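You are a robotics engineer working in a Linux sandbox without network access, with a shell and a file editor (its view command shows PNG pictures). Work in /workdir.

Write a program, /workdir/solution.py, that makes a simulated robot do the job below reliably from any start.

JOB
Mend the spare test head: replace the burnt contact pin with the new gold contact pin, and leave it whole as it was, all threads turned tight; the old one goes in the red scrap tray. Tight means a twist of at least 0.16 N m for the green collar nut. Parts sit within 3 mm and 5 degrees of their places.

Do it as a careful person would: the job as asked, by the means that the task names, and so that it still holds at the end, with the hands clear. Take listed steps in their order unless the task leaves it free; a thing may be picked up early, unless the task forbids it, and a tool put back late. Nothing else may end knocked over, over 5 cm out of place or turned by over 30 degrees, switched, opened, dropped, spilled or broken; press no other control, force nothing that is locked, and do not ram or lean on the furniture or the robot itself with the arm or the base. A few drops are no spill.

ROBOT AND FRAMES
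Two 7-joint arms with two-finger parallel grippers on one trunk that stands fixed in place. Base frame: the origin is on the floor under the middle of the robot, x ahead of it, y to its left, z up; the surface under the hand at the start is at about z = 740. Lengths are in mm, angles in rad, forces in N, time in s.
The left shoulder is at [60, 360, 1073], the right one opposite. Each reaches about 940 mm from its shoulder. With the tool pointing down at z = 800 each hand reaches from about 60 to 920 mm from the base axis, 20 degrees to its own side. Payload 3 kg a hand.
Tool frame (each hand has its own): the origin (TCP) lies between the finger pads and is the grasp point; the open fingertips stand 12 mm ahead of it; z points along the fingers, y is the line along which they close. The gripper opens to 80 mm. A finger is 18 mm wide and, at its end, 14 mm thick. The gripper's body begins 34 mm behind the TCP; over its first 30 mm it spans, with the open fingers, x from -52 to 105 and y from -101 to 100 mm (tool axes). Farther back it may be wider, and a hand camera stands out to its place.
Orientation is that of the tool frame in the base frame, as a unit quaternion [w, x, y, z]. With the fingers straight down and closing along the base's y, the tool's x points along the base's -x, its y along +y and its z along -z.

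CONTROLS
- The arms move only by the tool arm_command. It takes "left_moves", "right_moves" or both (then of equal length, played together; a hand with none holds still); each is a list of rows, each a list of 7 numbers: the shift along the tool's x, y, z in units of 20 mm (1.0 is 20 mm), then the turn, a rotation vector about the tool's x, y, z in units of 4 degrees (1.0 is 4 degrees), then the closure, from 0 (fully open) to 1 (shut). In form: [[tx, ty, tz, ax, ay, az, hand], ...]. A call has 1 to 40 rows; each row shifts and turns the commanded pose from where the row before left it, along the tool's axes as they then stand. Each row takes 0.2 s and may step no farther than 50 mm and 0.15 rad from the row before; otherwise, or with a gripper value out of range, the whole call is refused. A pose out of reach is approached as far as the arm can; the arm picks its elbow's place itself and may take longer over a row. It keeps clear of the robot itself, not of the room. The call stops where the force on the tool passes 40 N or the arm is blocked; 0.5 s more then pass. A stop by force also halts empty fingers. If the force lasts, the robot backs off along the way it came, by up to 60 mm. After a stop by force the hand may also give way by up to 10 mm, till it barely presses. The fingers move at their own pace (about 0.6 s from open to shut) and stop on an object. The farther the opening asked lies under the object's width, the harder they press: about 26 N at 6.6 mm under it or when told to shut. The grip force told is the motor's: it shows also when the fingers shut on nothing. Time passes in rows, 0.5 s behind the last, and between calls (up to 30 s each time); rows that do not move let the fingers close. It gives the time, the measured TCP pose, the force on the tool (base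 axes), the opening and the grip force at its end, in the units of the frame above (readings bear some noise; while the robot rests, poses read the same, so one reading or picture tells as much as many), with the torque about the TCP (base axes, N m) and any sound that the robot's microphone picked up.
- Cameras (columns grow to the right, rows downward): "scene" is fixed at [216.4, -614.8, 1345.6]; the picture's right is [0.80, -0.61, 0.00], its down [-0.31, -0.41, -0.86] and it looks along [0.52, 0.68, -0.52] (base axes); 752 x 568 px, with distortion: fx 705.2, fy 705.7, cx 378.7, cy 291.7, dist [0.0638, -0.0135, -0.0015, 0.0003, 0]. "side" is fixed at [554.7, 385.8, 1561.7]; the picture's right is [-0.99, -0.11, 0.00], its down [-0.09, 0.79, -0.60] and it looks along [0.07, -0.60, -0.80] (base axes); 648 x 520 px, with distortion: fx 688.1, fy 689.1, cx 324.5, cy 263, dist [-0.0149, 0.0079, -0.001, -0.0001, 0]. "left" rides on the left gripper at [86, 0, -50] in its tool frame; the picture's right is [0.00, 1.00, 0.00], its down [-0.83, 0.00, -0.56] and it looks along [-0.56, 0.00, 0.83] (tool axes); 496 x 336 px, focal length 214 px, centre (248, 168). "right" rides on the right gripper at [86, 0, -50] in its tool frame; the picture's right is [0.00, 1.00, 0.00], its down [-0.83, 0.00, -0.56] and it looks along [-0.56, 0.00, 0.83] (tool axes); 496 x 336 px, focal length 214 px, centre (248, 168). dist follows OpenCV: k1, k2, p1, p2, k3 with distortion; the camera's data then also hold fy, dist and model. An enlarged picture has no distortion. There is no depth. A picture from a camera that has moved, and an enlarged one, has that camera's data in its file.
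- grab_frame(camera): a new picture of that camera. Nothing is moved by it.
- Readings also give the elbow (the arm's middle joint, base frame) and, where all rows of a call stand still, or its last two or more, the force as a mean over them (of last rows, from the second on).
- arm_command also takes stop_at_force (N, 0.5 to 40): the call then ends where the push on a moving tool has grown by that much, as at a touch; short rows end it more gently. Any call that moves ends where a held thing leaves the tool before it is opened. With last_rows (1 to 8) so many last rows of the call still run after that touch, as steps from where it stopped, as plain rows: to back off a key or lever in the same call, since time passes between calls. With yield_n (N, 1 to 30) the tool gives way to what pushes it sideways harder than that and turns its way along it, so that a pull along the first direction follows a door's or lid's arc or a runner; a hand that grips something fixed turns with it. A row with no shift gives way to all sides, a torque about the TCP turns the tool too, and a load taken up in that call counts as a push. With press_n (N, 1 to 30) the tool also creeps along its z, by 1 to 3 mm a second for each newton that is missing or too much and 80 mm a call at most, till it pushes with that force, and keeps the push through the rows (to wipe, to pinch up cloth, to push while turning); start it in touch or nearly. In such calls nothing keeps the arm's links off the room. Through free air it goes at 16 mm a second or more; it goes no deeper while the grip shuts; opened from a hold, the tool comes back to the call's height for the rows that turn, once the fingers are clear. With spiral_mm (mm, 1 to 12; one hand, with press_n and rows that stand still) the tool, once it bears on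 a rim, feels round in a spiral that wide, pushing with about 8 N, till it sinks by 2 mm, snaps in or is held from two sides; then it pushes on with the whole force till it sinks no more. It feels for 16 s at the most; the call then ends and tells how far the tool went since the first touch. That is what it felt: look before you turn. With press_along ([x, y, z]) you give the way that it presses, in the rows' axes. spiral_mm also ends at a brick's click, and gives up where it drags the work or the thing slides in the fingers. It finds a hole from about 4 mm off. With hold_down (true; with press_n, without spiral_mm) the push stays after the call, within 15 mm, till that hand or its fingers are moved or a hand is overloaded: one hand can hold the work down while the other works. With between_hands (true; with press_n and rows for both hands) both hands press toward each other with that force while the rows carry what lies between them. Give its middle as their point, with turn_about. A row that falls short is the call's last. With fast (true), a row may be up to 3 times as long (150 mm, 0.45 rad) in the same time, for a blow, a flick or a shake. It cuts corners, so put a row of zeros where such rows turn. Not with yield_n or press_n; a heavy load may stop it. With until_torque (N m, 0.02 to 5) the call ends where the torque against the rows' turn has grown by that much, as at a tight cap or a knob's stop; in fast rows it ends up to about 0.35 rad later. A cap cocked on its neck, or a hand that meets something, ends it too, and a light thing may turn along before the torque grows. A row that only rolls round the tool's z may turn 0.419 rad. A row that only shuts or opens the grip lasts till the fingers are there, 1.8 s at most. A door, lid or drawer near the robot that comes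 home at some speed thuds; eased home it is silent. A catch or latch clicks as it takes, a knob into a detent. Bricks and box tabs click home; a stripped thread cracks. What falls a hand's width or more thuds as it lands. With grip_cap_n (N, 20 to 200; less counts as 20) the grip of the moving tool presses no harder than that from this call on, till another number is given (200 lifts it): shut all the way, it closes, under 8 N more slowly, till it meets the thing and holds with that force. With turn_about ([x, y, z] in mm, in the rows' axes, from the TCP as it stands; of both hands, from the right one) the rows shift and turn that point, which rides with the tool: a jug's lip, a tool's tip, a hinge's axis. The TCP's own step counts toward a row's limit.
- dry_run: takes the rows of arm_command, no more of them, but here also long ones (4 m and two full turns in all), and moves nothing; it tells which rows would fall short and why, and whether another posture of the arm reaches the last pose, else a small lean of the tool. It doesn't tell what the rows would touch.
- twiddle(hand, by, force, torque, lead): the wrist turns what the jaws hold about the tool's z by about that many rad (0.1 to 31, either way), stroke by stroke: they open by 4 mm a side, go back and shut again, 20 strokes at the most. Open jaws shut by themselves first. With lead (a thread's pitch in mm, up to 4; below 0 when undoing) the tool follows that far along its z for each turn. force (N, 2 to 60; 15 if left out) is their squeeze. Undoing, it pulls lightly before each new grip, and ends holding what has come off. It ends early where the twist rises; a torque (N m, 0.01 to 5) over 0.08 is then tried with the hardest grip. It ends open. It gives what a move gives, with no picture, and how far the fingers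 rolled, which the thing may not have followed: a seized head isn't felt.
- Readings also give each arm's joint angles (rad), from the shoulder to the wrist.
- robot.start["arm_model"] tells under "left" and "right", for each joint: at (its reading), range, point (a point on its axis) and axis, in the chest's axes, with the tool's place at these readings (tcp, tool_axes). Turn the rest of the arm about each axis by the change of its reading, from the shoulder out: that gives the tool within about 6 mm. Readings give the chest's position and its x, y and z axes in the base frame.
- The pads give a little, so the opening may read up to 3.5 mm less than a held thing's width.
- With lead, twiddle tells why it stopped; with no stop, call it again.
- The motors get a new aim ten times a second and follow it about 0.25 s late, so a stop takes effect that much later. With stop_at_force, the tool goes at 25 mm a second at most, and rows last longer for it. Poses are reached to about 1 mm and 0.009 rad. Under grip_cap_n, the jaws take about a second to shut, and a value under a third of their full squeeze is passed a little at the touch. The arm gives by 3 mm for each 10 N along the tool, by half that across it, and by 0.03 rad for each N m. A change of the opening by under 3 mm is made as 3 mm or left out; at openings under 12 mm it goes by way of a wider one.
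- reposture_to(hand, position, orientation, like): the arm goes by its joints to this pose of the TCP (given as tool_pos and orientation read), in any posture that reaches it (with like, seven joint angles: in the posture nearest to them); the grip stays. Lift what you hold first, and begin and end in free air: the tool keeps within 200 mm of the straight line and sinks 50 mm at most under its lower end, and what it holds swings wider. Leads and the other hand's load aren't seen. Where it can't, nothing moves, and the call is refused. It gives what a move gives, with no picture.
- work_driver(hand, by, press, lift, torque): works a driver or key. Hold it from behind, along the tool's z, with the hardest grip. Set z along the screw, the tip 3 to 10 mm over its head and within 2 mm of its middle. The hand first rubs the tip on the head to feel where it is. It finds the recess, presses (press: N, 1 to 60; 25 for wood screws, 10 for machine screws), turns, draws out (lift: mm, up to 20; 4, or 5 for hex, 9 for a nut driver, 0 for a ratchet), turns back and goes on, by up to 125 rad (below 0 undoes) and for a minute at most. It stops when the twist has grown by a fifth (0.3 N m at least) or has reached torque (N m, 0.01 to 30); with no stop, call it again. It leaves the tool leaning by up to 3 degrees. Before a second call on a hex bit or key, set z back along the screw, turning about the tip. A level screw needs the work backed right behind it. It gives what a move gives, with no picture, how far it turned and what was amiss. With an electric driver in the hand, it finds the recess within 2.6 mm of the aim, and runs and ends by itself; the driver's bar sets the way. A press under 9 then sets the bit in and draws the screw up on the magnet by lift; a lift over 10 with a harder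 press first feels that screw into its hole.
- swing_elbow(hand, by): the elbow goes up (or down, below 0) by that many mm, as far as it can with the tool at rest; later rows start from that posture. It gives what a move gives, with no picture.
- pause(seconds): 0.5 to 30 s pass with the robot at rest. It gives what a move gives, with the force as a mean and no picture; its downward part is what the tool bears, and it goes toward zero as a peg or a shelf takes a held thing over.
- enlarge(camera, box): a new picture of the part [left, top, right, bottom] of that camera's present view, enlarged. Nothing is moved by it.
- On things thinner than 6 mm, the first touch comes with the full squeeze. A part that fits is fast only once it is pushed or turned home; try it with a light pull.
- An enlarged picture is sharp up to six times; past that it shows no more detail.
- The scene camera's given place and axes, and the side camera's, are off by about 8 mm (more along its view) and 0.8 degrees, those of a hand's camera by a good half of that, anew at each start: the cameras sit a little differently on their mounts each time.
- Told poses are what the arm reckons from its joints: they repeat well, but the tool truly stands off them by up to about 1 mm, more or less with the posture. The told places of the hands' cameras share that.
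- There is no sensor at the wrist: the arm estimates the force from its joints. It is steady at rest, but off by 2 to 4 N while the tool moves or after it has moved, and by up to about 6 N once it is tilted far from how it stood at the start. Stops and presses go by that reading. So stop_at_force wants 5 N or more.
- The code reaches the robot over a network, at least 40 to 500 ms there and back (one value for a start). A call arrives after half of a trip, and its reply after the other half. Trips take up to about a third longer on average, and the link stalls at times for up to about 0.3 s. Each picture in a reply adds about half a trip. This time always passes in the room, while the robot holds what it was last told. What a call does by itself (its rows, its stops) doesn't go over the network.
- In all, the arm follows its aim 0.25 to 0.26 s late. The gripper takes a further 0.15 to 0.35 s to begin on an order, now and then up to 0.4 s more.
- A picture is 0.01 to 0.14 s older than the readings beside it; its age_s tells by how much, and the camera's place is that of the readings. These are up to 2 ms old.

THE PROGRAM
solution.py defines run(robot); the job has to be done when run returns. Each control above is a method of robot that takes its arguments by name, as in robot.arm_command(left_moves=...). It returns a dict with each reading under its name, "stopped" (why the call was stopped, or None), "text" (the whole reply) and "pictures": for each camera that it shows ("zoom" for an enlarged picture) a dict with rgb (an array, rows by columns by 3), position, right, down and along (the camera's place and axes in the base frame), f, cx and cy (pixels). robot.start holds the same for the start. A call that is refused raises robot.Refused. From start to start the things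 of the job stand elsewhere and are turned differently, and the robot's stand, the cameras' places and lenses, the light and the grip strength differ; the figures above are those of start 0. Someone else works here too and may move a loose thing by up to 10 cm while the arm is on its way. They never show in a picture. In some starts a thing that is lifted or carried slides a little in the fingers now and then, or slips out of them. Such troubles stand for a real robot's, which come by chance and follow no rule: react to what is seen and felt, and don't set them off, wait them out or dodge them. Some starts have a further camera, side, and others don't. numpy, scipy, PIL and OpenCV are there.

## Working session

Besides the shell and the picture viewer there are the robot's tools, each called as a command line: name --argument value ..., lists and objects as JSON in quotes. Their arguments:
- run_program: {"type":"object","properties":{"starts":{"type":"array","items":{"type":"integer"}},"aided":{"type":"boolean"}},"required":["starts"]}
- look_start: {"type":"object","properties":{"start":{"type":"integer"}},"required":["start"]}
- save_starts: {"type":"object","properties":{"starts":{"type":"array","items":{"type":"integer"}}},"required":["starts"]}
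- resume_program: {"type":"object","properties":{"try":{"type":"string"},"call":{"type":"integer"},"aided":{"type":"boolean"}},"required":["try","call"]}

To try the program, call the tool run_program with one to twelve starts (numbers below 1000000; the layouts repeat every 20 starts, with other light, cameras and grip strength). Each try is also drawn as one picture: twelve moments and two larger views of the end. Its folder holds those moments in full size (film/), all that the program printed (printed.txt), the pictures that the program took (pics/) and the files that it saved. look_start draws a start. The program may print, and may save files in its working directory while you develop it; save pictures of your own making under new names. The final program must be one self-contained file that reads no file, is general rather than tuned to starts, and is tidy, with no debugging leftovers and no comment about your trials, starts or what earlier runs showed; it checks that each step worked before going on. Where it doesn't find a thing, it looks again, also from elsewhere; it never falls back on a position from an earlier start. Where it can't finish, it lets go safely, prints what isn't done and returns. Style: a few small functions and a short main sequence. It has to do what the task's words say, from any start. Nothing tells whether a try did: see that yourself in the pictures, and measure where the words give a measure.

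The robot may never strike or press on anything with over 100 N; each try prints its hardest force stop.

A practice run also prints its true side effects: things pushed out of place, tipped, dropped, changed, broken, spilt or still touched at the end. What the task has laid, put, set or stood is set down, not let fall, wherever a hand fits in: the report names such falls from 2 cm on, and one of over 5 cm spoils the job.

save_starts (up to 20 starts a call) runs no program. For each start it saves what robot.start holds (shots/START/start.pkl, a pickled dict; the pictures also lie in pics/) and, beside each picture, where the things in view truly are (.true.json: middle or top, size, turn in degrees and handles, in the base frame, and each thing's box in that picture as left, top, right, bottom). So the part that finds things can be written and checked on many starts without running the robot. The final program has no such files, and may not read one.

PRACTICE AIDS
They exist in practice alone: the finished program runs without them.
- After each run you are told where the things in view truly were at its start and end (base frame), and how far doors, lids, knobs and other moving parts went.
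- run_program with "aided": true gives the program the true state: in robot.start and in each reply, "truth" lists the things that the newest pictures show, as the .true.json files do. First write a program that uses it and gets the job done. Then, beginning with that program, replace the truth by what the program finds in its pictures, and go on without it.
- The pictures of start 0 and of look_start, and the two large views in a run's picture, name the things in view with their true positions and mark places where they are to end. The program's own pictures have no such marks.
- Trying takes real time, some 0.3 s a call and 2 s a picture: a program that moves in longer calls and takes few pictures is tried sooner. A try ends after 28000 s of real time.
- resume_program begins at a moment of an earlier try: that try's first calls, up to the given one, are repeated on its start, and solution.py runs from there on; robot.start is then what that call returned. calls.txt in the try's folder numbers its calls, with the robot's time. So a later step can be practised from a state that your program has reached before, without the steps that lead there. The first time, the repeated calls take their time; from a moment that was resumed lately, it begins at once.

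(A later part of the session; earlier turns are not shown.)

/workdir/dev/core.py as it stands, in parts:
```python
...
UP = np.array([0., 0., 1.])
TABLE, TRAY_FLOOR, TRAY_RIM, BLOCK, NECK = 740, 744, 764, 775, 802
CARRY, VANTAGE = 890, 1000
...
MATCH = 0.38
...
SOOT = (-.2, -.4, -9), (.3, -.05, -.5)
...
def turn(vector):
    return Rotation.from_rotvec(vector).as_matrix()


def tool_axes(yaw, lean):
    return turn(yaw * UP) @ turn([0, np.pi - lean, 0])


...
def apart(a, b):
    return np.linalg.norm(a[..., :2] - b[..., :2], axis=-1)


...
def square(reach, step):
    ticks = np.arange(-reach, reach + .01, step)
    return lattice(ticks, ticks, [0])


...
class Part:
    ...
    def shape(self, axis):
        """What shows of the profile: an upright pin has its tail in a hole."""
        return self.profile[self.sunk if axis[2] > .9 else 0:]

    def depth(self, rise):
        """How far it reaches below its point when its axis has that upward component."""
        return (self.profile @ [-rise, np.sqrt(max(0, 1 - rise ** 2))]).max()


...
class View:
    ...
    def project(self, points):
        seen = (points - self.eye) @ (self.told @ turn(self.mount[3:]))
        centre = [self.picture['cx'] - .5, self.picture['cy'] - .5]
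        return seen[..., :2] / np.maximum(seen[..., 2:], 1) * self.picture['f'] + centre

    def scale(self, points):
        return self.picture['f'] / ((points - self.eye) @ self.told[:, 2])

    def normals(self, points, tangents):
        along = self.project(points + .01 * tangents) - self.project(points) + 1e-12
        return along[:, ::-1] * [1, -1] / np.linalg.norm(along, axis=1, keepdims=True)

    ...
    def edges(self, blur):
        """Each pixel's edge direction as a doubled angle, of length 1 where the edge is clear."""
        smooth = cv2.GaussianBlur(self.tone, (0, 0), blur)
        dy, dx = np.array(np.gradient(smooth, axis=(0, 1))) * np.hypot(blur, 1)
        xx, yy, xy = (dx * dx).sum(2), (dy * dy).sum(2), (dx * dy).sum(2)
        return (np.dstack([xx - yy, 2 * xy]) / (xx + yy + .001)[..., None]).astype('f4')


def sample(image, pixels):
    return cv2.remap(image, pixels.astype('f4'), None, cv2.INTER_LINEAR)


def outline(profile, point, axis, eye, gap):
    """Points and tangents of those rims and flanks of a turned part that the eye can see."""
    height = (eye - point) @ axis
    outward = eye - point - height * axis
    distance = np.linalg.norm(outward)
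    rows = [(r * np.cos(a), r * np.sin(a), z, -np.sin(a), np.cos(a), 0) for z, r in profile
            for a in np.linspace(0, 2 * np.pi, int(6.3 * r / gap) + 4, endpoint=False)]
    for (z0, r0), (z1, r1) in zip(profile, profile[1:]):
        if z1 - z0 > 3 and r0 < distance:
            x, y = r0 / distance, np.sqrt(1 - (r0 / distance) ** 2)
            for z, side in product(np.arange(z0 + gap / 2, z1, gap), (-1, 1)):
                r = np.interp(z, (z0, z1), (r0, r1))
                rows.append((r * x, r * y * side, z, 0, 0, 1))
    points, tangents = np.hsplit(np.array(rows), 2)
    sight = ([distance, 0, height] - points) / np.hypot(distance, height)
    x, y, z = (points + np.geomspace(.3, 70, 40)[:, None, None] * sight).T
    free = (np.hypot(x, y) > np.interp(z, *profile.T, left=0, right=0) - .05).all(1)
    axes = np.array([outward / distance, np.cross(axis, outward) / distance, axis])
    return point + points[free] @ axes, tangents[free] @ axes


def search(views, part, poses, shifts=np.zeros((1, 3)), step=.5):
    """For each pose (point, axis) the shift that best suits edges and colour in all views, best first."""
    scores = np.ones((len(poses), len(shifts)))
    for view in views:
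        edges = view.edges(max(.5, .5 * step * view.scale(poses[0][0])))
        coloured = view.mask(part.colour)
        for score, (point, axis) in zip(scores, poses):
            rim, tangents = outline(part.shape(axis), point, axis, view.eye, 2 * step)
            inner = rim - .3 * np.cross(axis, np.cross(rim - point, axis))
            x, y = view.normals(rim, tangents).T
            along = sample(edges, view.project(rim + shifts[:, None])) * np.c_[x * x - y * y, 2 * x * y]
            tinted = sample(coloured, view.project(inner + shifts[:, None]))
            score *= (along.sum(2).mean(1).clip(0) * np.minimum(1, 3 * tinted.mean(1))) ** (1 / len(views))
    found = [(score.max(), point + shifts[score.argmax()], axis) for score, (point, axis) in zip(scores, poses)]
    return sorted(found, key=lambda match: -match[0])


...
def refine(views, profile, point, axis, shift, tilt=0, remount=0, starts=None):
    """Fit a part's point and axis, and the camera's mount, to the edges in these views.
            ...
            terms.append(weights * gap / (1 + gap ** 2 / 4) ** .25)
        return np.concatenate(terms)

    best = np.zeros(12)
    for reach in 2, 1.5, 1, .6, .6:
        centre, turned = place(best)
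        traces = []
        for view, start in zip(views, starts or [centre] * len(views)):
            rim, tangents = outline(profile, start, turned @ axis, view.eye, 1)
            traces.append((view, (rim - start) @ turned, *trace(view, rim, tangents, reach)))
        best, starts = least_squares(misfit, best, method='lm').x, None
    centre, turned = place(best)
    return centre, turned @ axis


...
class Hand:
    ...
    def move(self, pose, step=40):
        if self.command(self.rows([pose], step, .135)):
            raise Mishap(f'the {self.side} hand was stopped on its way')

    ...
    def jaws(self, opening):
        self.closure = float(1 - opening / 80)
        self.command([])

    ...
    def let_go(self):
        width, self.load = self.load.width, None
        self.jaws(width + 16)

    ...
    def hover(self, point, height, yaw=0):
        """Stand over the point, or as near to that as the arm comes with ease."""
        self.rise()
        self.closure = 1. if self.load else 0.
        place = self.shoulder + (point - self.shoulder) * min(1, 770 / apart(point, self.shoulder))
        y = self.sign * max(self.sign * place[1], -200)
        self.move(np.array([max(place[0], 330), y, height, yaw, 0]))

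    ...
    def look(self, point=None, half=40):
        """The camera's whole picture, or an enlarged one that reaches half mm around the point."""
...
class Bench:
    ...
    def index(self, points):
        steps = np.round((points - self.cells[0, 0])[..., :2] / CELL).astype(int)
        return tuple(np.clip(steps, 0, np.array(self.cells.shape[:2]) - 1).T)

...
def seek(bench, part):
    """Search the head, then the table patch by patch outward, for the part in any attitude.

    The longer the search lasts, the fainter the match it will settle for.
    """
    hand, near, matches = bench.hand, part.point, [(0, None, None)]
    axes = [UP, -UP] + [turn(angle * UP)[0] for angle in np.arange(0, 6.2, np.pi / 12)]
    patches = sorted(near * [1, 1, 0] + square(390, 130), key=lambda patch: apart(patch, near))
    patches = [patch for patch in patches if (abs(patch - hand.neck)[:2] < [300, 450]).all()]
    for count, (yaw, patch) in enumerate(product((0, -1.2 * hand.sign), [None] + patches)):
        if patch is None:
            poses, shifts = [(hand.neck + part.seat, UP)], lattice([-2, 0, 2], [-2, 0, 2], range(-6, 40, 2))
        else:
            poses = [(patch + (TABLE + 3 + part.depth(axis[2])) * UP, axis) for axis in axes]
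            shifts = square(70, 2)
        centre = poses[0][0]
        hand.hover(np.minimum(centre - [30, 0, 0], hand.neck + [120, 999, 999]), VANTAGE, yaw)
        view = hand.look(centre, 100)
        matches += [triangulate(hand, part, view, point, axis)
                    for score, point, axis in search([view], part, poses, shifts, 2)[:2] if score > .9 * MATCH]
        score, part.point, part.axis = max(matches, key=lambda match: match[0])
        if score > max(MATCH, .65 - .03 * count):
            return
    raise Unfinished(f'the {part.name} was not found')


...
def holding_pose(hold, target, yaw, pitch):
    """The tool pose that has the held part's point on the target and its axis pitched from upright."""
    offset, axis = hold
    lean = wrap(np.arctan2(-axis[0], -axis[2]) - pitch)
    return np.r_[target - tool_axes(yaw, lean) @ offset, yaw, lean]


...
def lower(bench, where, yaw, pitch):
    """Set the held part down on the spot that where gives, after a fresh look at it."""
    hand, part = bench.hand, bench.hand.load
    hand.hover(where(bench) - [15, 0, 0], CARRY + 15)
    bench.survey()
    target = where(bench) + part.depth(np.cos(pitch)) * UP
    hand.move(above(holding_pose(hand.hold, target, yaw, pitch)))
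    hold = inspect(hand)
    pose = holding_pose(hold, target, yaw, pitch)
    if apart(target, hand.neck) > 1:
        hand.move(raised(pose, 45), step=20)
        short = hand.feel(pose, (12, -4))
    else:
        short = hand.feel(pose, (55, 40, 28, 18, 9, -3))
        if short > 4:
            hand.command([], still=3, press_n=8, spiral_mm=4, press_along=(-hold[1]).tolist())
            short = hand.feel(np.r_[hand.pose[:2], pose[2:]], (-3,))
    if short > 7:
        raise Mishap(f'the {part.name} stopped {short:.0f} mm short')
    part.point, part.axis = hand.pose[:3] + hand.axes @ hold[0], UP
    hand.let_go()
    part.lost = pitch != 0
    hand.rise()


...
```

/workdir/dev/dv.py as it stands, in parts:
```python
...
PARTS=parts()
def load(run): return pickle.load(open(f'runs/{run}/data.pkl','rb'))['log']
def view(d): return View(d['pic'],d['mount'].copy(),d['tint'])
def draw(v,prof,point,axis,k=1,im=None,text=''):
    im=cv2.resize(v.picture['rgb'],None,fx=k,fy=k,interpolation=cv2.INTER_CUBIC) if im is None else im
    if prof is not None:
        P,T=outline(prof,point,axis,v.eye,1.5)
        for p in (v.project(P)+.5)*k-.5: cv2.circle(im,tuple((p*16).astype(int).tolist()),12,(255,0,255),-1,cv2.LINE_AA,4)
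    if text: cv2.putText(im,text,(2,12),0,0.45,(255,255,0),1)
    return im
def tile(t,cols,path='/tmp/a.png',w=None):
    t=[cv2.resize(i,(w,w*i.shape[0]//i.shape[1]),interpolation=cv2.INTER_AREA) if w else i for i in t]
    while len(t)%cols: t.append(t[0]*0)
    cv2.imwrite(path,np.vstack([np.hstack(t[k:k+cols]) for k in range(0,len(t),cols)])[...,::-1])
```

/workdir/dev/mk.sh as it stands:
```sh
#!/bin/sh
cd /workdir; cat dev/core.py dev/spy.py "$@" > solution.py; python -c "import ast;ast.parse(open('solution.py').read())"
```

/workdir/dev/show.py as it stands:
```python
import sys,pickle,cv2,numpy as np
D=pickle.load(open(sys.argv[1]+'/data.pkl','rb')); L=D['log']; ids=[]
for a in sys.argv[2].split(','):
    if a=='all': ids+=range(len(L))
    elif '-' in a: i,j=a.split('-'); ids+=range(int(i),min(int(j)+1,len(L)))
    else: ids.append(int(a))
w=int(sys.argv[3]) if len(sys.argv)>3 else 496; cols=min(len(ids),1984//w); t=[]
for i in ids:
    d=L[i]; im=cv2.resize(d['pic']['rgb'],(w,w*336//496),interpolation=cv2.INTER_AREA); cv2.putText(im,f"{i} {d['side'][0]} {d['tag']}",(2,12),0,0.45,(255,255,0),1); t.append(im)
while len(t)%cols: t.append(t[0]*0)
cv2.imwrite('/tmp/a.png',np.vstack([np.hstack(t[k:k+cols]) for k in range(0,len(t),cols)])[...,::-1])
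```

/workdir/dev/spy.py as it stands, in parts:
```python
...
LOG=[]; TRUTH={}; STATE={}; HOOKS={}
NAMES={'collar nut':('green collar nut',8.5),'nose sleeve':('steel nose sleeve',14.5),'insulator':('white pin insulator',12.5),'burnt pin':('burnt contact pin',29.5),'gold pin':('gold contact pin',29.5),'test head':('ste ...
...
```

```bash
cd /workdir && cut -c1-200 runs/017_start6/printed.txt | head -75; python dev/show.py runs/017_start2 53-58 660
```

```text
   4.9 #2 find_head test head: [755. -65. 802.] [0.68] tint [ 16.  19. 476.]
  25.8 #8 calibrate test head: [749.5 -62.  802. ] [ 4.2 -2.5 -4.6] [ 0.5 -0.2  0.4] [0.68, 0.73, 0.69, 0.71, 0.69, 0.68, 0.73, 0.71, 0.72, 0.69, 0.69, 0.74] mid [749.5 -62.  809.2] tilt 0.0 | err [-0
  34.1 #11 triangulate gold pin: 0.49 mid [770.4 117.9 774.9] tilt 0.0 | err [ 1.4 -2.1 -0.1] true tilt 0
  51.4 #16 seek gold pin: mid [770.4 117.9 774.9] tilt 0.0 | err [ 1.4 -2.1 -0.1] true tilt 0
  60.4 #18 find_head test head: [734.5 -52.5 802. ] [0.58] tint [ 14.  17. 481.]
  82.0 #24 calibrate test head: [749.6 -61.3 802. ] [-4.2  2.7 -7.7] [-0.6 -0.7 -0.2] [0.74, 0.68, 0.7, 0.67, 0.67, 0.74, 0.68, 0.71, 0.66, 0.68, 0.74, 0.71] mid [749.6 -61.3 809.2] tilt 0.0 | err [-0
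  85.2 #25 confirm collar nut: True [0.56] mid [749.6 -61.3 802.5] tilt 0.0 | err [-0.4 -1.3 -0.5] true tilt 0
  85.2 #26 plan collar nut: right grasp [749.6 -61.3 813.5] [0. 0.] end [0. 0.] spot [ 608. -132.  740.] dry 1
  89.3 #27 confirm collar nut: True [0.54] mid [749.8 -61.2 802.5] tilt 0.0 | err [-0.2 -1.2 -0.5] true tilt 0
      twiddle -31 t 170.7 [749.7, -59.8, 817.6] w 60.3 rolled  -16.581 strokes: 6
      twiddle -31 t 190.2 [749.8, -60.3, 823.2] w 39.5 rolled  -3.142 strokes: 2 stopped: it has come off its thread and is still held
 193.0 #27 pick collar nut: w 39.0 hold [0. 0. 0.]
 202.0 #29 inspect collar nut: [0.78] hold [ 0.7 -0.8 -0. ] axis [ -0.8   0.6 -57.3] mid [ 607.2 -133.4  878.9] tilt 0.8 | err [ 0.2 -1.4 -0.1] true tilt 1
      stop 212.4 [609.1, -131.3, 759.6] F [1.6, -3.4, 0.2] w 39.0 stopped in row 13 (right hand): the force on the tool changed by as much as was asked; the 
 218.3 #29 lower collar nut: [ 608.4 -132.1  759.6]
 220.0 #30 confirm collar nut: True [0.83] mid [ 608.7 -131.9  748.6] tilt 0.0 | err [-0.3 -0.9 -0.4] true tilt 0
 222.9 #32 confirm nose sleeve: True [0.55] mid [750.1 -61.4 816.5] tilt 0.0 | err [ 0.1 -1.4 -0.5] true tilt 0
 222.9 #33 plan nose sleeve: right grasp [750.1 -61.4 823. ] [0. 0.] end [0. 0.] spot [608. -56. 740.] dry 2
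 227.6 #34 confirm nose sleeve: True [0.61] mid [750.1 -61.3 816.5] tilt 0.0 | err [ 0.1 -1.3 -0.5] true tilt 0
 241.3 #34 pick nose sleeve: w 24.7 hold [-0.5  0.6 -0.2]
 245.0 #36 inspect nose sleeve: [0.41] hold [-0.8 -1.6  0.3] axis [ -0.3  -0.2 -57.3] mid [576.6 -65.7 883.5] tilt 0.2 | err [ 0.6 -1.7 -0.5] true tilt 0
      stop 254.9 [574.9, -62.6, 761.0] F [-0.3, 0.3, -0.4] w 24.7 stopped in row 10 (right hand): the force on the tool changed by as much as was asked; the 
 260.8 #36 lower nose sleeve: [575.7 -64.2 760.7]
 262.0 #37 confirm nose sleeve: True [0.73] mid [575.8 -63.1 754.2] tilt 0.0 | err [ 0.8 -1.1 -0.8] true tilt 0
 265.1 #39 confirm insulator: True [0.67] mid [749.9 -61.9 814.5] tilt 0.0 | err [-0.1 -0.9 -0.5] true tilt 0
 265.1 #40 plan insulator: right grasp [749.9 -61.9 822. ] [0. 0.] end [0. 0.] spot [ 568. -196.  740.] dry 3
 269.7 #41 confirm insulator: True [0.68] mid [750.  -62.  814.5] tilt 0.0 | err [-0.  -1.  -0.5] true tilt 0
 283.4 #41 pick insulator: w 18.2 hold [ 0.1  0.  -0. ]
 287.8 #43 inspect insulator: [0.62] hold [-0.6 -1.3  0.3] axis [ -0.4  -0.7 -57.3] mid [ 608.5 -208.5  882. ] tilt 0.6 | err [ 0.5 -1.5 -1. ] true tilt 1
      stop 298.4 [607.4, -206.5, 760.3] F [-0.6, 0.5, 1.1] w 18.2 stopped in row 14 (right hand): the force on the tool changed by as much as was asked; the 
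 304.0 #43 lower insulator: [ 608.  -207.8  760. ]
 305.7 #44 confirm insulator: True [0.85] mid [ 607.5 -207.1  752.5] tilt 0.0 | err [ 0.5 -1.1 -0.5] true tilt 0
 309.0 #46 confirm burnt pin: True [0.74] mid [749.9 -61.5 817.5] tilt 0.0 | err [-0.1 -1.5  0.5] true tilt 0
 309.0 #47 plan burnt pin: right grasp [749.9 -61.5 818. ] [ 0. 15.] end [-60.  55.] spot [ 760. -280.  744.] dry 4
 314.3 #48 confirm burnt pin: True [0.71] mid [749.9 -61.6 817.5] tilt 0.0 | err [-0.1 -1.6  0.5] true tilt 0
 328.0 #48 pick burnt pin: w 10.9 hold [ 0.7 -0.4  1.1]
 334.6 #50 inspect burnt pin: [0.55] hold [-1.2 -1.   0.9] axis [-14.9  -0.1 -55.3] mid [ 762.1 -280.6  915.6] tilt 55.3 | err [ 0.1 -1.6 -0.4] true tilt 55
      stop 345.3 [762.6, -278.8, 764.4] F [-1.9, -2.8, -2.1] w 10.9 stopped in row 14 (right hand): the force on the tool changed by as much as was asked; the 
      ** truth burnt contact pin [762.0, -278.0, 764.0] -> [762.0, -280.0, 750.0] tilt 90
 351.8 #50 lower burnt pin: [ 761.9 -279.6  762.9]
 401.6 #63 triangulate burnt pin: 0.11 mid [742.4 -20.5 764.5] tilt 180.0 | err [-19.6 259.5  14.5] true tilt 90
 404.3 #64 triangulate burnt pin: 0.25 mid [746.5 -23.7 768.8] tilt 0.0 | err [-15.5 256.3  18.8] true tilt 90
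 410.7 #66 triangulate burnt pin: 0.14 mid [1054.  -310.   781.1] tilt 89.8 | err [292.  -30.   31.1] true tilt 90
 413.9 #67 triangulate burnt pin: 0.10 mid [1067.7 -306.9  765. ] tilt 93.1 | err [305.7 -26.9  15. ] true tilt 90
 421.7 #69 triangulate burnt pin: 0.00 mid [ 459.3 -449.4  766.1] tilt 0.0 | err [-302.7 -169.4   16.1] true tilt 90
 424.2 #70 triangulate burnt pin: 0.05 mid [ 448.4 -443.   770.9] tilt 180.0 | err [-313.6 -163.    20.9] true tilt 90
 448.3 #77 triangulate burnt pin: 0.02 mid [542.1 -56.2 791.1] tilt 180.0 | err [-219.9  223.8   41.1] true tilt 90
 480.2 #86 triangulate burnt pin: 0.61 mid [ 762.  -280.5  750.1] tilt 90.4 | err [ 0.  -0.5  0.1] true tilt 90
 480.2 #86 seek burnt pin: mid [ 762.  -280.5  750.1] tilt 90.4 | err [ 0.  -0.5  0.1] true tilt 90
 482.9 #87 confirm burnt pin: True [0.59] mid [ 762.3 -280.9  750.1] tilt 90.4 | err [ 0.3 -0.9  0.1] true tilt 90
 491.2 #89 confirm gold pin: True [0.59] mid [769.6 118.  774.9] tilt 0.0 | err [ 0.6 -2.  -0.1] true tilt 0
 491.2 #90 plan gold pin: left grasp [769.6 118.  775.4] [ 0. 15.] end [-0.  0.] spot [749.5 -62.  788.3] dry 5
 496.0 #91 confirm gold pin: True [0.62] mid [769.8 118.3 774.9] tilt 0.0 | err [ 0.8 -1.7 -0.1] true tilt 0
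 510.8 #91 pick gold pin: w 10.7 hold [ 0.1 -0.3 -0. ]
 514.9 #93 inspect gold pin: [0.46] hold [ 0.2 -1.1 -0.1] axis [-15.6  -0.2 -55.1] mid [749.3 -63.  899.9] tilt 0.8 | err [ 0.3 -1.  -0.1] true tilt 0
 533.3 #93 lower gold pin: [750.  -62.  817.4]
 541.5 #94 confirm gold pin: True [0.63] mid [749.2 -61.7 816.9] tilt 0.0 | err [-0.8 -1.7 -0.1] true tilt 0
 544.8 #96 confirm insulator: True [0.85] mid [ 607.2 -207.   752.5] tilt 0.0 | err [ 0.2 -1.  -0.5] true tilt 0
 544.8 #97 plan insulator: right grasp [ 607.2 -207.   760. ] [0. 0.] end [0. 0.] spot [749.6 -61.3 802. ] dry 6
 549.4 #98 confirm insulator: True [0.89] mid [ 607.3 -207.1  752.5] tilt 0.0 | err [ 0.3 -1.1 -0.5] true tilt 0
 564.5 #98 pick insulator: w 18.2 hold [-0.1 -0.6  0.6]
 568.4 #100 inspect insulator: [0.57] hold [-0.7 -1.   1.1] axis [ -0.3   0.1 -57.3] mid [750.4 -61.7 881.5] tilt 0.6 | err [ 0.4 -0.7 -0.5] true tilt 0
 585.4 #100 lower insulator: [750.2 -61.4 821.3]
 586.6 #101 confirm insulator: True [0.67] mid [750.  -61.3 813.8] tilt 0.0 | err [-0.  -1.3 -1.2] true tilt 0
 589.6 #103 confirm nose sleeve: True [0.73] mid [575.6 -63.5 754.2] tilt 0.0 | err [ 0.6 -1.5 -0.8] true tilt 0
 589.6 #104 plan nose sleeve: right grasp [575.6 -63.5 760.7] [ 0. 15.] end [0. 0.] spot [749.6 -61.3 802. ] dry 7
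 594.7 #105 confirm nose sleeve: True [0.71] mid [575.7 -63.4 754.2] tilt 0.0 | err [ 0.7 -1.4 -0.8] true tilt 0
 609.8 #105 pick nose sleeve: w 24.7 hold [0.2 0.  0.4]
 613.6 #107 inspect nose sleeve: [0.68] hold [ 0.4 -1.   0.7] axis [-14.8  -0.1 -55.3] mid [748.9 -62.3 893.5] tilt 0.3 | err [-0.1 -1.3 -0.5] true tilt 0
 631.5 #107 lower nose sleeve: [750.  -60.6 822.4]
 632.9 #108 confirm nose sleeve: True [0.56] mid [749.9 -60.1 815.9] tilt 0.0 | err [-0.1 -1.1 -1.1] true tilt 0
 635.8 #110 confirm collar nut: True [0.83] mid [ 608.4 -131.8  748.6] tilt 0.0 | err [-0.6 -0.8 -0.4] true tilt 0
 635.8 #111 plan collar nut: right grasp [ 608.4 -131.8  759.6] [0. 0.] end [0. 0.] spot [749.6 -61.3 799. ] dry 8
 640.5 #112 confirm collar nut: True [0.79] mid [ 608.4 -132.2  748.6] tilt 0.0 | err [-0.6 -1.2 -0.4] true tilt 0
 656.3 #112 pick collar nut: w 39.0 hold [ 0.6 -0.2 -0.2]
```

View /tmp/a.png

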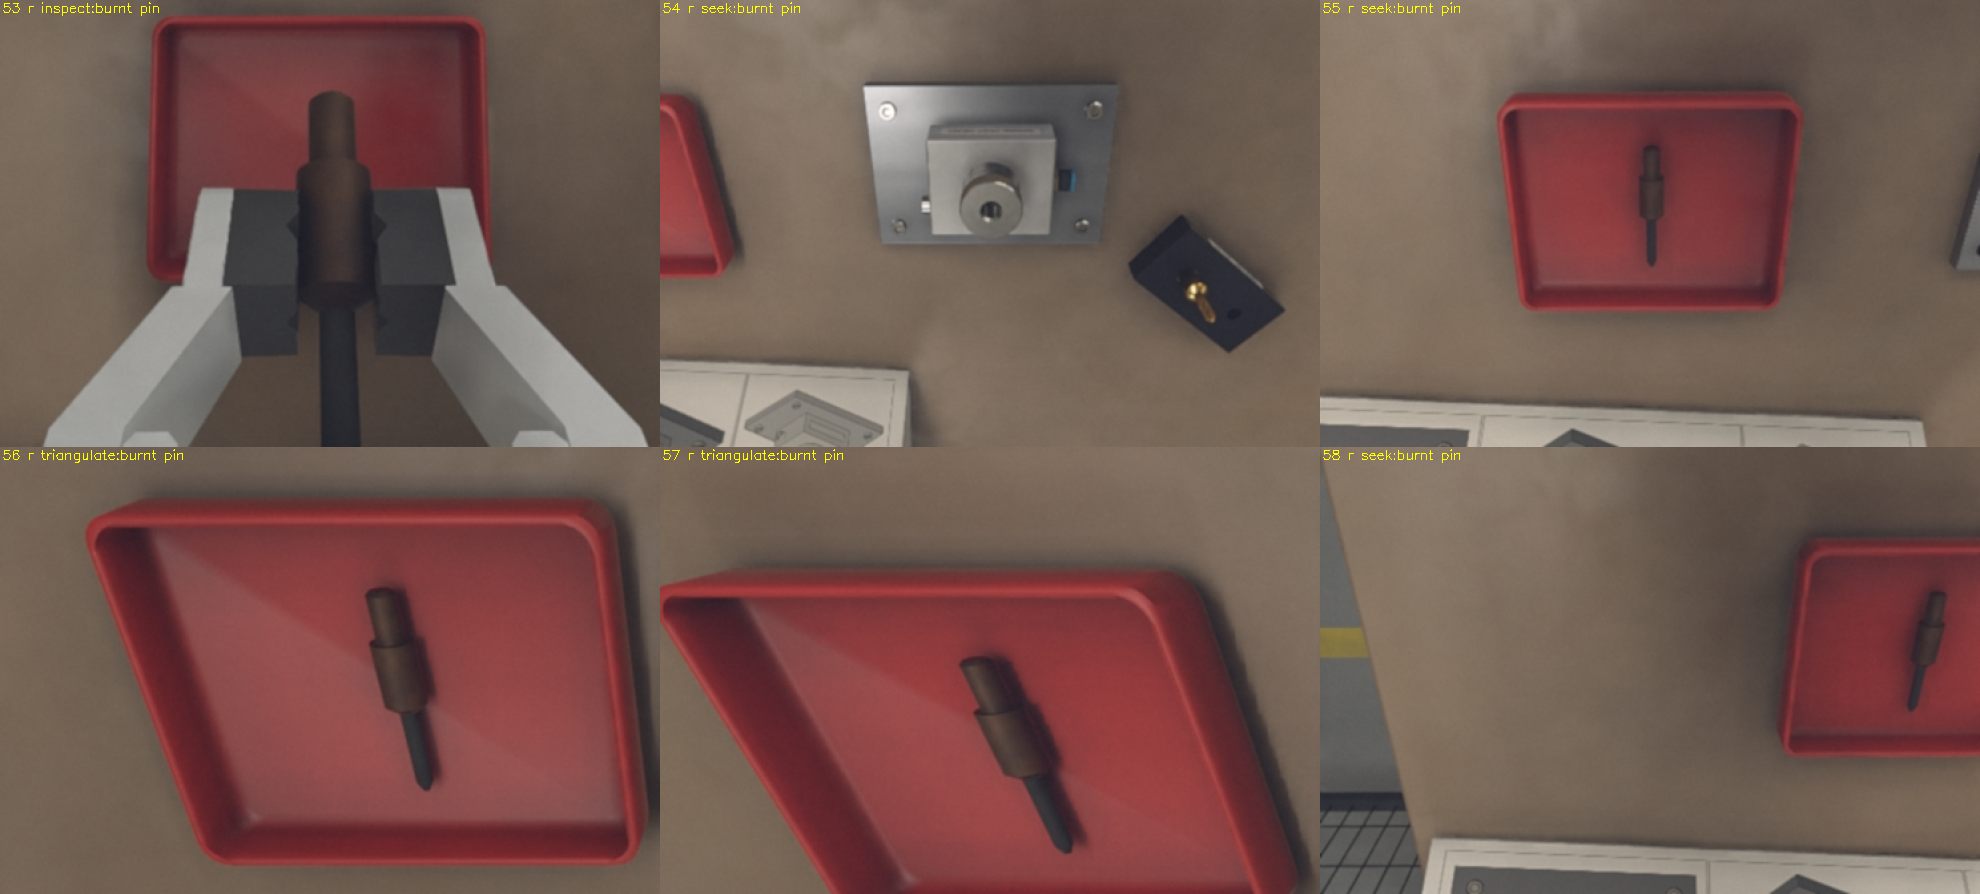

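View /workdir/runs/017_start6/film.png

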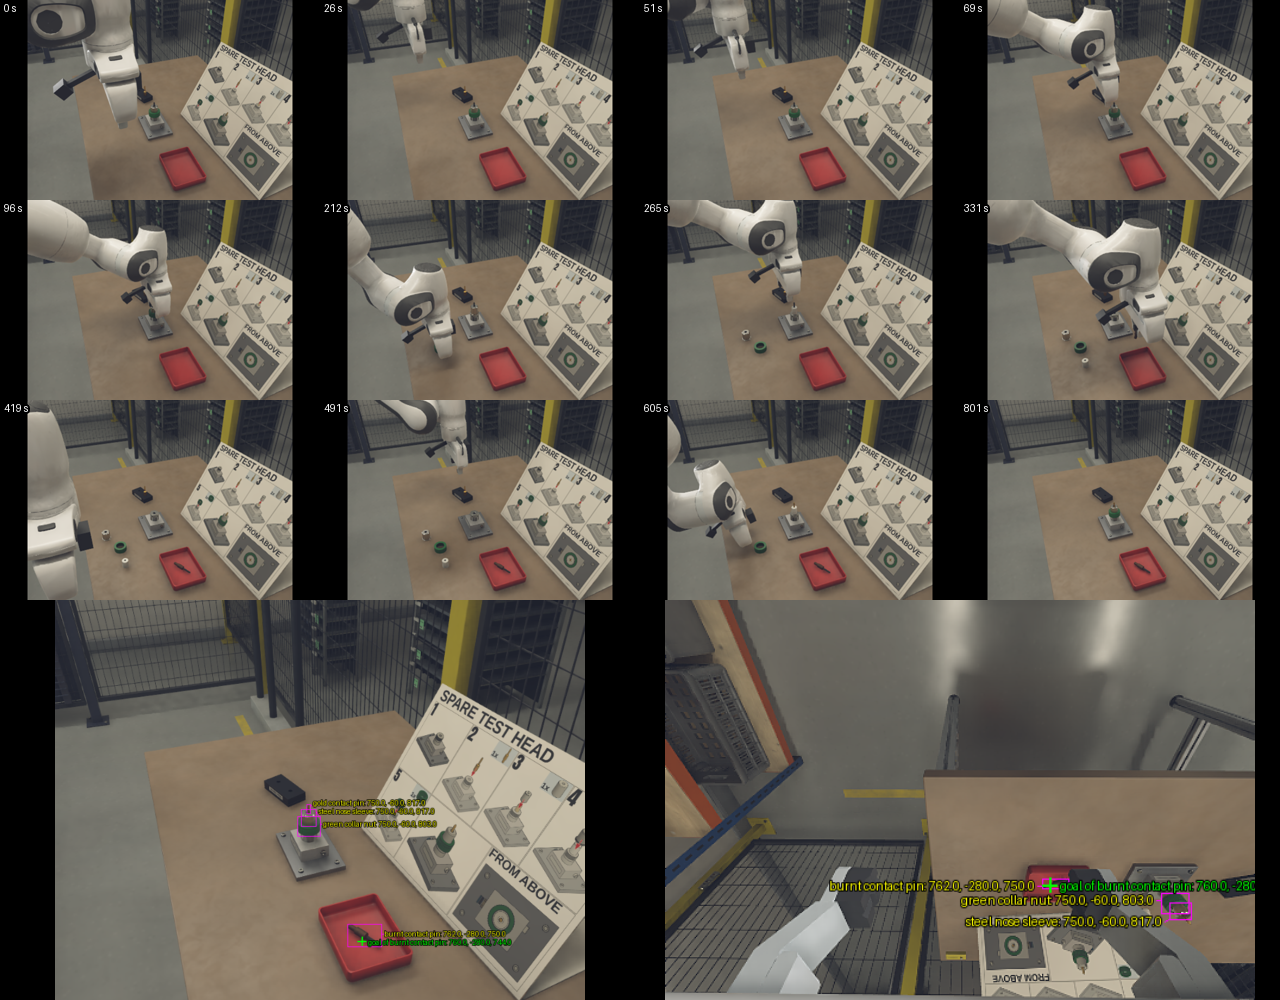

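```bash
cd /workdir && cat > dev/t7.py <<'EOF'
from dv import *
L=load('017_start2'); p=PARTS['burnt pin']
for i in (55,56,58):
    v=view(L[i]); pt=np.array([612.,-229,750])
    for name,col in (('soot',SOOT),('any',((-9,-9,-9),(9,9,9))),('dark',((-.3,-.4,-9),(.5,.15,-.4)))):
        p.colour=col
        axes = [UP, -UP] + [turn(angle * UP)[0] for angle in np.arange(0, 6.2, np.pi / 12)]
        r=search([v],p,[(pt*[1,1,0]+(TABLE+3+p.depth(a[2]))*UP,a) for a in axes],square(70,2),2)
        print(i,name,[(round(s,2),x,a) for s,x,a in r[:2]])
    for s in range(-28,29,4):
        q=pt+[s,0,0]; print('   ',s,sample(v.tint.astype('f4'),v.project(q[None])[None])[0,0])
EOF
python dev/t7.py
```

```text
55 soot [(np.float64(0.5), array([ 592. , -229. ,  771.8]), array([-0., -0., -1.])), (np.float64(0.47), array([ 578. , -229. ,  772.7]), array([0., 0., 1.]))]
55 any [(np.float64(0.5), array([ 592. , -229. ,  771.8]), array([-0., -0., -1.])), (np.float64(0.47), array([ 578. , -229. ,  772.7]), array([0., 0., 1.]))]
55 dark [(np.float64(0.5), array([ 592. , -229. ,  771.8]), array([-0., -0., -1.])), (np.float64(0.47), array([ 578. , -229. ,  772.7]), array([0., 0., 1.]))]
    -28 [ 0.07 -0.21 -0.73]
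    -24 [ 0.06 -0.13 -0.54]
    -20 [ 0.07 -0.11 -0.54]
    -16 [ 0.04 -0.15 -0.6 ]
    -12 [ 0.07 -0.12 -0.54]
    -8 [ 0.08 -0.1  -0.51]
    -4 [ 0.07 -0.11 -0.53]
    0 [ 0.07 -0.13 -0.54]
    4 [ 0.07 -0.13 -0.52]
    8 [-0.07 -0.23 -0.66]
    12 [-0.05 -0.23 -0.65]
    16 [-0.05 -0.22 -0.65]
    20 [-0.04 -0.22 -0.63]
    24 [-0.03 -0.22 -0.64]
    28 [ 0.14 -0.21 -0.65]
56 soot [(np.float64(0.4), array([ 614. , -229. ,  748.9]), array([1., 0., 0.])), (np.float64(0.28), array([ 612. , -229. ,  748.9]), array([-1., -0.,  0.]))]
56 any [(np.float64(0.4), array([ 614. , -229. ,  748.9]), array([1., 0., 0.])), (np.float64(0.29), array([ 632. , -293. ,  748.9]), array([-1., -0.,  0.]))]
56 dark [(np.float64(0.4), array([ 614. , -229. ,  748.9]), array([1., 0., 0.])), (np.float64(0.28), array([ 612. , -229. ,  748.9]), array([-1., -0.,  0.]))]
    -28 [ 0.15 -0.18 -0.77]
    -24 [ 0.08 -0.06 -0.48]
    -20 [ 0.1  -0.04 -0.45]
    -16 [ 0.07 -0.08 -0.52]
    -12 [ 0.08 -0.05 -0.47]
    -8 [ 0.09 -0.04 -0.46]
    -4 [ 0.07 -0.08 -0.53]
    0 [ 0.05 -0.09 -0.54]
    4 [ 0.06 -0.07 -0.52]
    8 [-0.1  -0.19 -0.61]
    12 [-0.11 -0.19 -0.6 ]
    16 [-0.1  -0.18 -0.58]
    20 [-0.11 -0.18 -0.59]
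    24 [-0.11 -0.19 -0.63]
    28 [-0.09 -0.19 -0.64]
58 soot [(np.float64(0.36), array([ 612. , -229. ,  748.9]), array([1., 0., 0.])), (np.float64(0.24), array([ 610. , -235. ,  748.9]), array([-0.97, -0.26,  0.  ]))]
58 any [(np.float64(0.36), array([ 612. , -229. ,  748.9]), array([1., 0., 0.])), (np.float64(0.27), array([ 612. , -235. ,  748.9]), array([-0.97, -0.26,  0.  ]))]
58 dark [(np.float64(0.36), array([ 612. , -229. ,  748.9]), array([1., 0., 0.])), (np.float64(0.27), array([ 612. , -235. ,  748.9]), array([-0.97, -0.26,  0.  ]))]
    -28 [ 0.05 -0.2  -0.72]
    -24 [ 0.07 -0.15 -0.65]
    -20 [ 0.06 -0.14 -0.63]
    -16 [ 0.01 -0.19 -0.7 ]
    -12 [ 0.07 -0.13 -0.61]
    -8 [ 0.07 -0.15 -0.61]
    -4 [ 0.07 -0.14 -0.64]
    0 [ 0.07 -0.15 -0.64]
    4 [ 0.07 -0.17 -0.68]
    8 [-0.08 -0.23 -0.7 ]
    12 [-0.07 -0.23 -0.71]
    16 [-0.07 -0.23 -0.71]
    20 [-0.05 -0.24 -0.72]
    24 [-0.04 -0.23 -0.72]
    28 [ 0.25 -0.23 -0.72]
```

```bash
cd /workdir && python - <<'EOF'
import re
s=open('dev/core.py').read()
def rep(a,b,n=1):
    global s
    assert s.count(a)>=1,a
    if n==1: assert s.count(a)==1,(s.count(a),a)
    s=s.replace(a,b)
def repdef(name,new):
    global s
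    i=s.index('\ndef %s('%name)+1
    j=re.search(r'\n\n\n|\Z',s[i:]).start()+i
    s=s[:i]+new.strip('\n')+s[j:]
rep("int(6.3 * r / gap) + 4","int(6.3 * r / gap) + 1")
rep("view.eye, 2 * step)","view.eye, min(2, 2 * step))")
repdef('triangulate','''
def scan(hand, part, poses, shifts, yaw):
    """The best matches among these poses, each scored and placed anew with a second view from aside."""
    stand = np.minimum(poses[0][0] - [30, 0, 0], hand.neck + [120, 999, 999])
    hand.hover(stand, VANTAGE, yaw)
    first = hand.look(poses[0][0], 100)
    aside = hand.pose[:3] + [0, 130 * (1 if hand.pose[1] < 0 else -1), 0]
    for score, point, axis in search([first], part, poses, shifts, 2)[:4]:
        if score > .9 * MATCH:
            hand.hover(aside, VANTAGE)
            yield triangulate(hand, part, [first, hand.look(point + 15 * UP, 55)], point, axis)


def triangulate(hand, part, views, point, axis):
    """Follow a match in the first view along its ray: the score, point and axis that both views give."""
    ray = (views[0].eye - point) / (views[0].eye - point)[2]
    shifts = (np.arange(-6, 40)[:, None, None] * ray + square(2, 1)).reshape(-1, 3)
    poses = [(point, turn(angle * UP) @ axis) for angle in (-.2, -.1, 0, .1, .2)]
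    score, point, axis = search(views, part, poses, shifts, 1)[0]
    point, axis = refine(views, part.shape(axis), point, axis, [1, 1, 1], .1)
    if 5 < apart(point, hand.neck) < 30 and point[2] - part.depth(axis[2]) < BLOCK - 4:
        score = 0
    return score, point, np.sign(axis[2]) * UP if abs(axis[2]) > .99 else axis
''')
rep("""        centre = poses[0][0]
        hand.hover(np.minimum(centre - [30, 0, 0], hand.neck + [120, 999, 999]), VANTAGE, yaw)
        view = hand.look(centre, 100)
        matches += [triangulate(hand, part, view, point, axis)
                    for score, point, axis in search([view], part, poses, shifts, 2)[:2] if score > .9 * MATCH]
""","""        matches += scan(hand, part, poses, shifts, yaw)
""")
rep("""    part.point, part.axis = hand.pose[:3] + hand.axes @ hold[0], UP
    hand.let_go()
    part.lost = pitch != 0
""","""    part.axis = tool_axes(yaw, np.sign(pitch) * np.pi / 2 * -1) @ -UP
    part.point = np.r_[(hand.pose[:3] + hand.axes @ hold[0])[:2], spot[2] + part.depth(part.axis[2])]
    hand.let_go()
""".replace("np.sign(pitch) * np.pi / 2 * -1","-np.sign(pitch) * np.pi / 2"))
rep("""    target = where(bench) + part.depth(np.cos(pitch)) * UP
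""","""    spot = where(bench)
    target = spot + part.depth(np.cos(pitch)) * UP
""")
open('dev/core.py','w').write(s)
EOF
python dev/t7.py | grep soot; python - <<'EOF'
import sys; sys.path.insert(0,'/workdir/dev')
from dv import *
for pitch in (0,.9,-.9):
    hold=(np.zeros(3),-UP); p=holding_pose(hold,np.zeros(3),.5,pitch); print(pitch, tool_axes(*p[3:])@hold[1], tool_axes(.5,-np.sign(pitch)*np.pi/2)@-UP)
L=load('017_start2'); print(L[55]['truth'])
EOF
```

```text
55 soot [(np.float64(0.54), array([ 578. , -229. ,  772.7]), array([0., 0., 1.])), (np.float64(0.53), array([ 592. , -229. ,  771.8]), array([-0., -0., -1.]))]
56 soot [(np.float64(0.41), array([ 614. , -229. ,  748.9]), array([1., 0., 0.])), (np.float64(0.36), array([ 594. , -163. ,  748.9]), array([-1., -0.,  0.]))]
58 soot [(np.float64(0.43), array([ 612. , -229. ,  748.9]), array([1., 0., 0.])), (np.float64(0.34), array([ 612. , -227. ,  748.9]), array([-1., -0.,  0.]))]
0 [-0. -0.  1.] [-0. -0.  1.]
0.9 [0.69 0.38 0.62] [0.88 0.48 0.  ]
-0.9 [-0.69 -0.38  0.62] [-0.88 -0.48 -0.  ]
[{'name': 'gold contact pin', 'centre': [661.0, 107.0, 775.0], 'size': [12.0, 12.0, 59.0], 'yaw': -129.0, 'tilt': 0, 'foot_top_z': [746.0, 805.0]}, {'name': 'steel nose sleeve', 'centre': [448.0, -107.0, 755.0], 'size': [29.0, 29.0, 29.0], 'yaw': -90.0, 'tilt': 0, 'foot_top_z': [740.0, 769.0]}, {'name': 'green collar nut', 'centre': [487.0, -43.0, 749.0], 'size': [40.0, 40.0, 17.0], 'yaw': -113.0, 'tilt': 0, 'foot_top_z': [740.0, 757.0]}, {'name': 'burnt contact pin', 'centre': [612.0, -229.0, 750.0], 'size': [12.0, 12.0, 59.0], 'yaw': -90.0, 'tilt': 90, 'foot_top_z': [743.0, 757.0]}, {'name': 'red scrap tray', 'top': [610.0, -230.0, 744.0], 'size': [120.0, 90.0], 'yaw': -90.0}, {'name': 'red scrap tray', 'centre': [610.0, -230.0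, 752.0], 'size': [130.0, 100.0, 24.0], 'yaw': -90.0, 'tilt': 0, 'foot_top_z': [740.0, 764.0]}, {'name': 'leaflet', 'centre': [831.0, -282.0, 873.0], 'size': [420.0, 193.0, 265.0], 'yaw': -93.0, 'tilt': 0, 'foot_top_z': [740.0, 1005.0]}, {'name': 'spare pin block', 'centre': [675.0, 124.0, 750.0], 'size': [90.0, 44.0, 20.0], 'yaw': -129.0, 'tilt': 0, 'foot_top_z': [740.0, 760.0]}]
```

```bash
cd /workdir && cat >> dev/dv.py <<'EOF'
def agree(v,p,point,axis,step,k=3,crop=60):
    e=v.edges(max(.5,.5*step*v.scale(point))); rim,t=outline(p.shape(axis),point,axis,v.eye,min(2,2*step))[:2]
    x,y=v.normals(rim,t).T; px=v.project(rim); a=(sample(e,px[None])[0]*np.c_[x*x-y*y,2*x*y]).sum(1)
    im=cv2.resize(v.picture['rgb'],None,fx=k,fy=k,interpolation=cv2.INTER_CUBIC)
    for q,s in zip((px+.5)*k,a): cv2.circle(im,tuple(q.astype(int).tolist()),2,(int(255*min(1,1-s)),int(255*max(0,min(1,1+s))),0) if s<.5 else (0,255,255),-1)
    c=(px.mean(0)*k).astype(int); r=int(crop*v.scale(point)*k/1.5); im=cv2.getRectSubPix(im,(2*r,2*r),tuple(c.tolist())); im=cv2.resize(im,(496,496))
    cv2.putText(im,'%.2f'%a.mean(),(2,14),0,0.5,(255,255,0),1); return im
EOF
cat > dev/t8.py <<'EOF'
from dv import *
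L=load('017_start2'); p=PARTS['burnt pin']; X=np.array([1.,0,0]); t=[]
for i in (55,56):
    v=view(L[i])
    for st in 2,.5:
        s,pt,ax=search([v],p,[(np.array([612,-229,750.]),X)],square(3,.5),st)[0]; print(s,pt); t.append(agree(v,p,pt,ax,st))
tile(t,4)
EOF
python dev/t8.py
```

```text
0.5414868469401073 [ 613.  -228.5  750. ]
0.607282290572352 [ 613.  -228.5  750. ]
0.48857984806014215 [ 613. -228.  750.]
0.5451220321770397 [ 613. -229.  750.]
```

View /tmp/a.png

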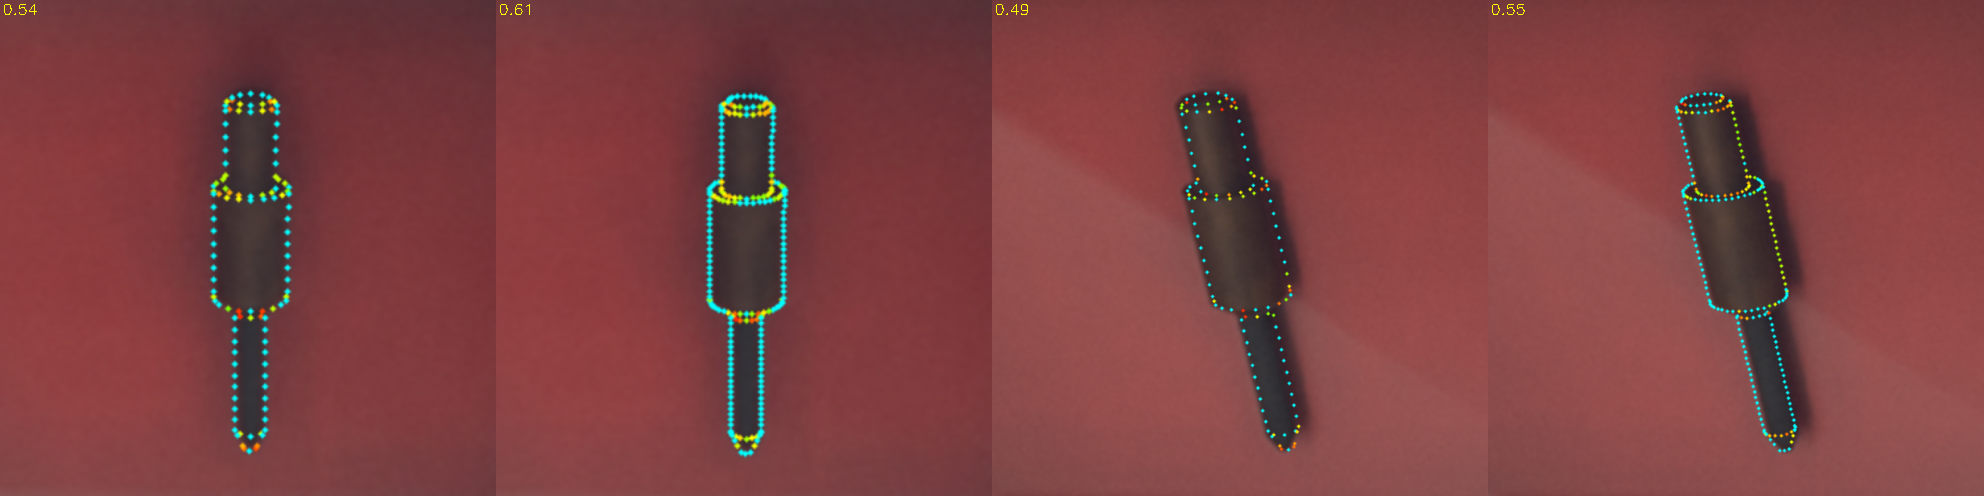

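```bash
cd /workdir && cat > dev/ed.py <<'EOF'
import re
s=open('/workdir/dev/core.py').read()
def rep(a,b,n=1):
    global s
    assert s.count(a)>=1,a
    if n==1: assert s.count(a)==1,(s.count(a),a)
    s=s.replace(a,b)
def repdef(name,new):
    global s
    i=s.index('\ndef %s('%name)+1
    j=re.search(r'\n\n\n|\n?\Z',s[i:]).start()+i
    s=s[:i]+new.strip('\n')+s[j:]
def save():
    import ast; ast.parse(s); open('/workdir/dev/core.py','w').write(s)
EOF
cat > /tmp/e.py <<'EOF'
import sys; sys.path.insert(0,'/workdir/dev')
from ed import *
rep('''    """Points and tangents of those rims and flanks of a turned part that the eye can see."""''','''    """Points and tangents of a turned part's rims and flanks as the eye sees them; which are on its contour."""''')
rep('''    x, y, z = (points + np.geomspace(.3, 70, 40)[:, None, None] * sight).T
    free = (np.hypot(x, y) > np.interp(z, *profile.T, left=0, right=0) - .05).all(1)
''','''    x, y, z = (points + np.outer(np.geomspace(.3, 70, 40), [1, -1])[..., None, None] * sight).T
    seen, contour = (np.hypot(x, y) > np.interp(z, *profile.T, left=0, right=0) - .05).all(2).T
''')
rep("return point + points[free] @ axes, tangents[free] @ axes","return point + points[seen] @ axes, tangents[seen] @ axes, contour[seen]")
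rep("rim, tangents = outline(part.shape(axis)","rim, tangents, contour = outline(part.shape(axis)")
rep("rim, tangents = outline(profile, start","rim, tangents, _ = outline(profile, start")
rep("""            score *= (along.sum(2).mean(1).clip(0) * np.minimum(1, 3 * tinted.mean(1))) ** (1 / len(views))""",
"""            agreement = np.average(along.sum(2), 1, np.where(contour, 1, .4)).clip(0)
            score *= (agreement * np.minimum(1, 3 * tinted.mean(1))) ** (1 / len(views))""")
save()
EOF
python /tmp/e.py; sed -i 's/P,T=outline(prof,point,axis,v.eye,1.5)/P,T,_=outline(prof,point,axis,v.eye,1.5)/' dev/dv.py; python dev/t7.py | grep soot
cat > dev/drop.py <<'EOF'

# ======================= fault injection =======================
import os
SEED=int.from_bytes(os.urandom(3),'big'); RNG=np.random.default_rng(SEED); DONE={}; P_DROP=float(globals().get('P_DROP',.6))
def inject(part,hand,*a):
    key=(part.name,apart(hand.pose,hand.neck)<20)
    if key in DONE: return
    DONE[key]=1
    if RNG.random()>P_DROP: return
    far=hand.neck+[-140,-70,0] if key[1] else hand.neck
    if part.name=='burnt pin': far=hand.neck+[10,-220,0]
    f=RNG.random(); to=hand.pose.copy(); to[:2]+=f*(far-hand.pose[:3])[:2]
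    if RNG.random()<.6: to[3]=-hand.sign*RNG.uniform(-.5,1.5); to[4]=RNG.uniform(-.7,.4); to[2]+=10
    hand.move(to); print('  DROP',part.name,'at',hand.pose[:3]-hand.neck*[1,1,0],np.degrees(hand.pose[3:]))
    hand.jaws(part.width+16); hand.jaws(0)
HOOKS['pick']=inject
def truth_pose(bench,part):
    r=STATE['robot']; h=bench.hand; n,mid=NAMES[part.name]; r.grab_frame(camera='scene'); t=TRUTH[n]; c=np.array(t['centre'])
    h.hover(c-[30,0,0],950); v=h.look(c,45); t=TRUTH[n]; c=np.array(t['centre']); k=mid+part.profile[0,0]; tl=np.radians(t['tilt'])
    axes=[np.array([np.sin(tl)*np.cos(a),np.sin(tl)*np.sin(a),np.cos(tl)]) for a in np.arange(0,6.28,.1)] if 3<t['tilt']<177 else [UP*np.sign(np.cos(tl))]
    s,part.point,part.axis=search([v],part,[(c-k*a,a) for a in axes],square(2,.5))[0]; print('  truth pose',s,part.point,part.axis)
class GiveUp(Exception): pass
_scan=scan
def scan(hand,part,poses,shifts,yaw):
    STATE['scans']+=1
    if STATE['scans']>9: raise GiveUp
    old=STATE['tag']; STATE['tag']='scan:'+part.name; n=len(LOG)
    r=list(_scan(hand,part,poses,shifts,yaw)); LOG[n]['centre']=poses[0][0]; LOG[n]['head']=len(poses)==1; STATE['tag']=old
    return r
_seek=seek
def seek(bench,part):
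    STATE['scans']=0
    try: _seek(bench,part)
    except GiveUp:
        print('  SEEK FAILED',part.name,TRUTH.get(NAMES[part.name][0])); truth_pose(bench,part)
EOF
sh dev/mk.sh dev/drop.py
```

```text
55 soot [(np.float64(0.63), array([ 602. , -229. ,  772.7]), array([0., 0., 1.])), (np.float64(0.62), array([ 612. , -229. ,  748.9]), array([1., 0., 0.]))]
56 soot [(np.float64(0.53), array([ 594. , -163. ,  748.9]), array([-1., -0.,  0.])), (np.float64(0.51), array([ 614. , -229. ,  748.9]), array([1., 0., 0.]))]
58 soot [(np.float64(0.58), array([ 612. , -229. ,  748.9]), array([1., 0., 0.])), (np.float64(0.45), array([ 612. , -231. ,  748.9]), array([-1., -0.,  0.]))]
```

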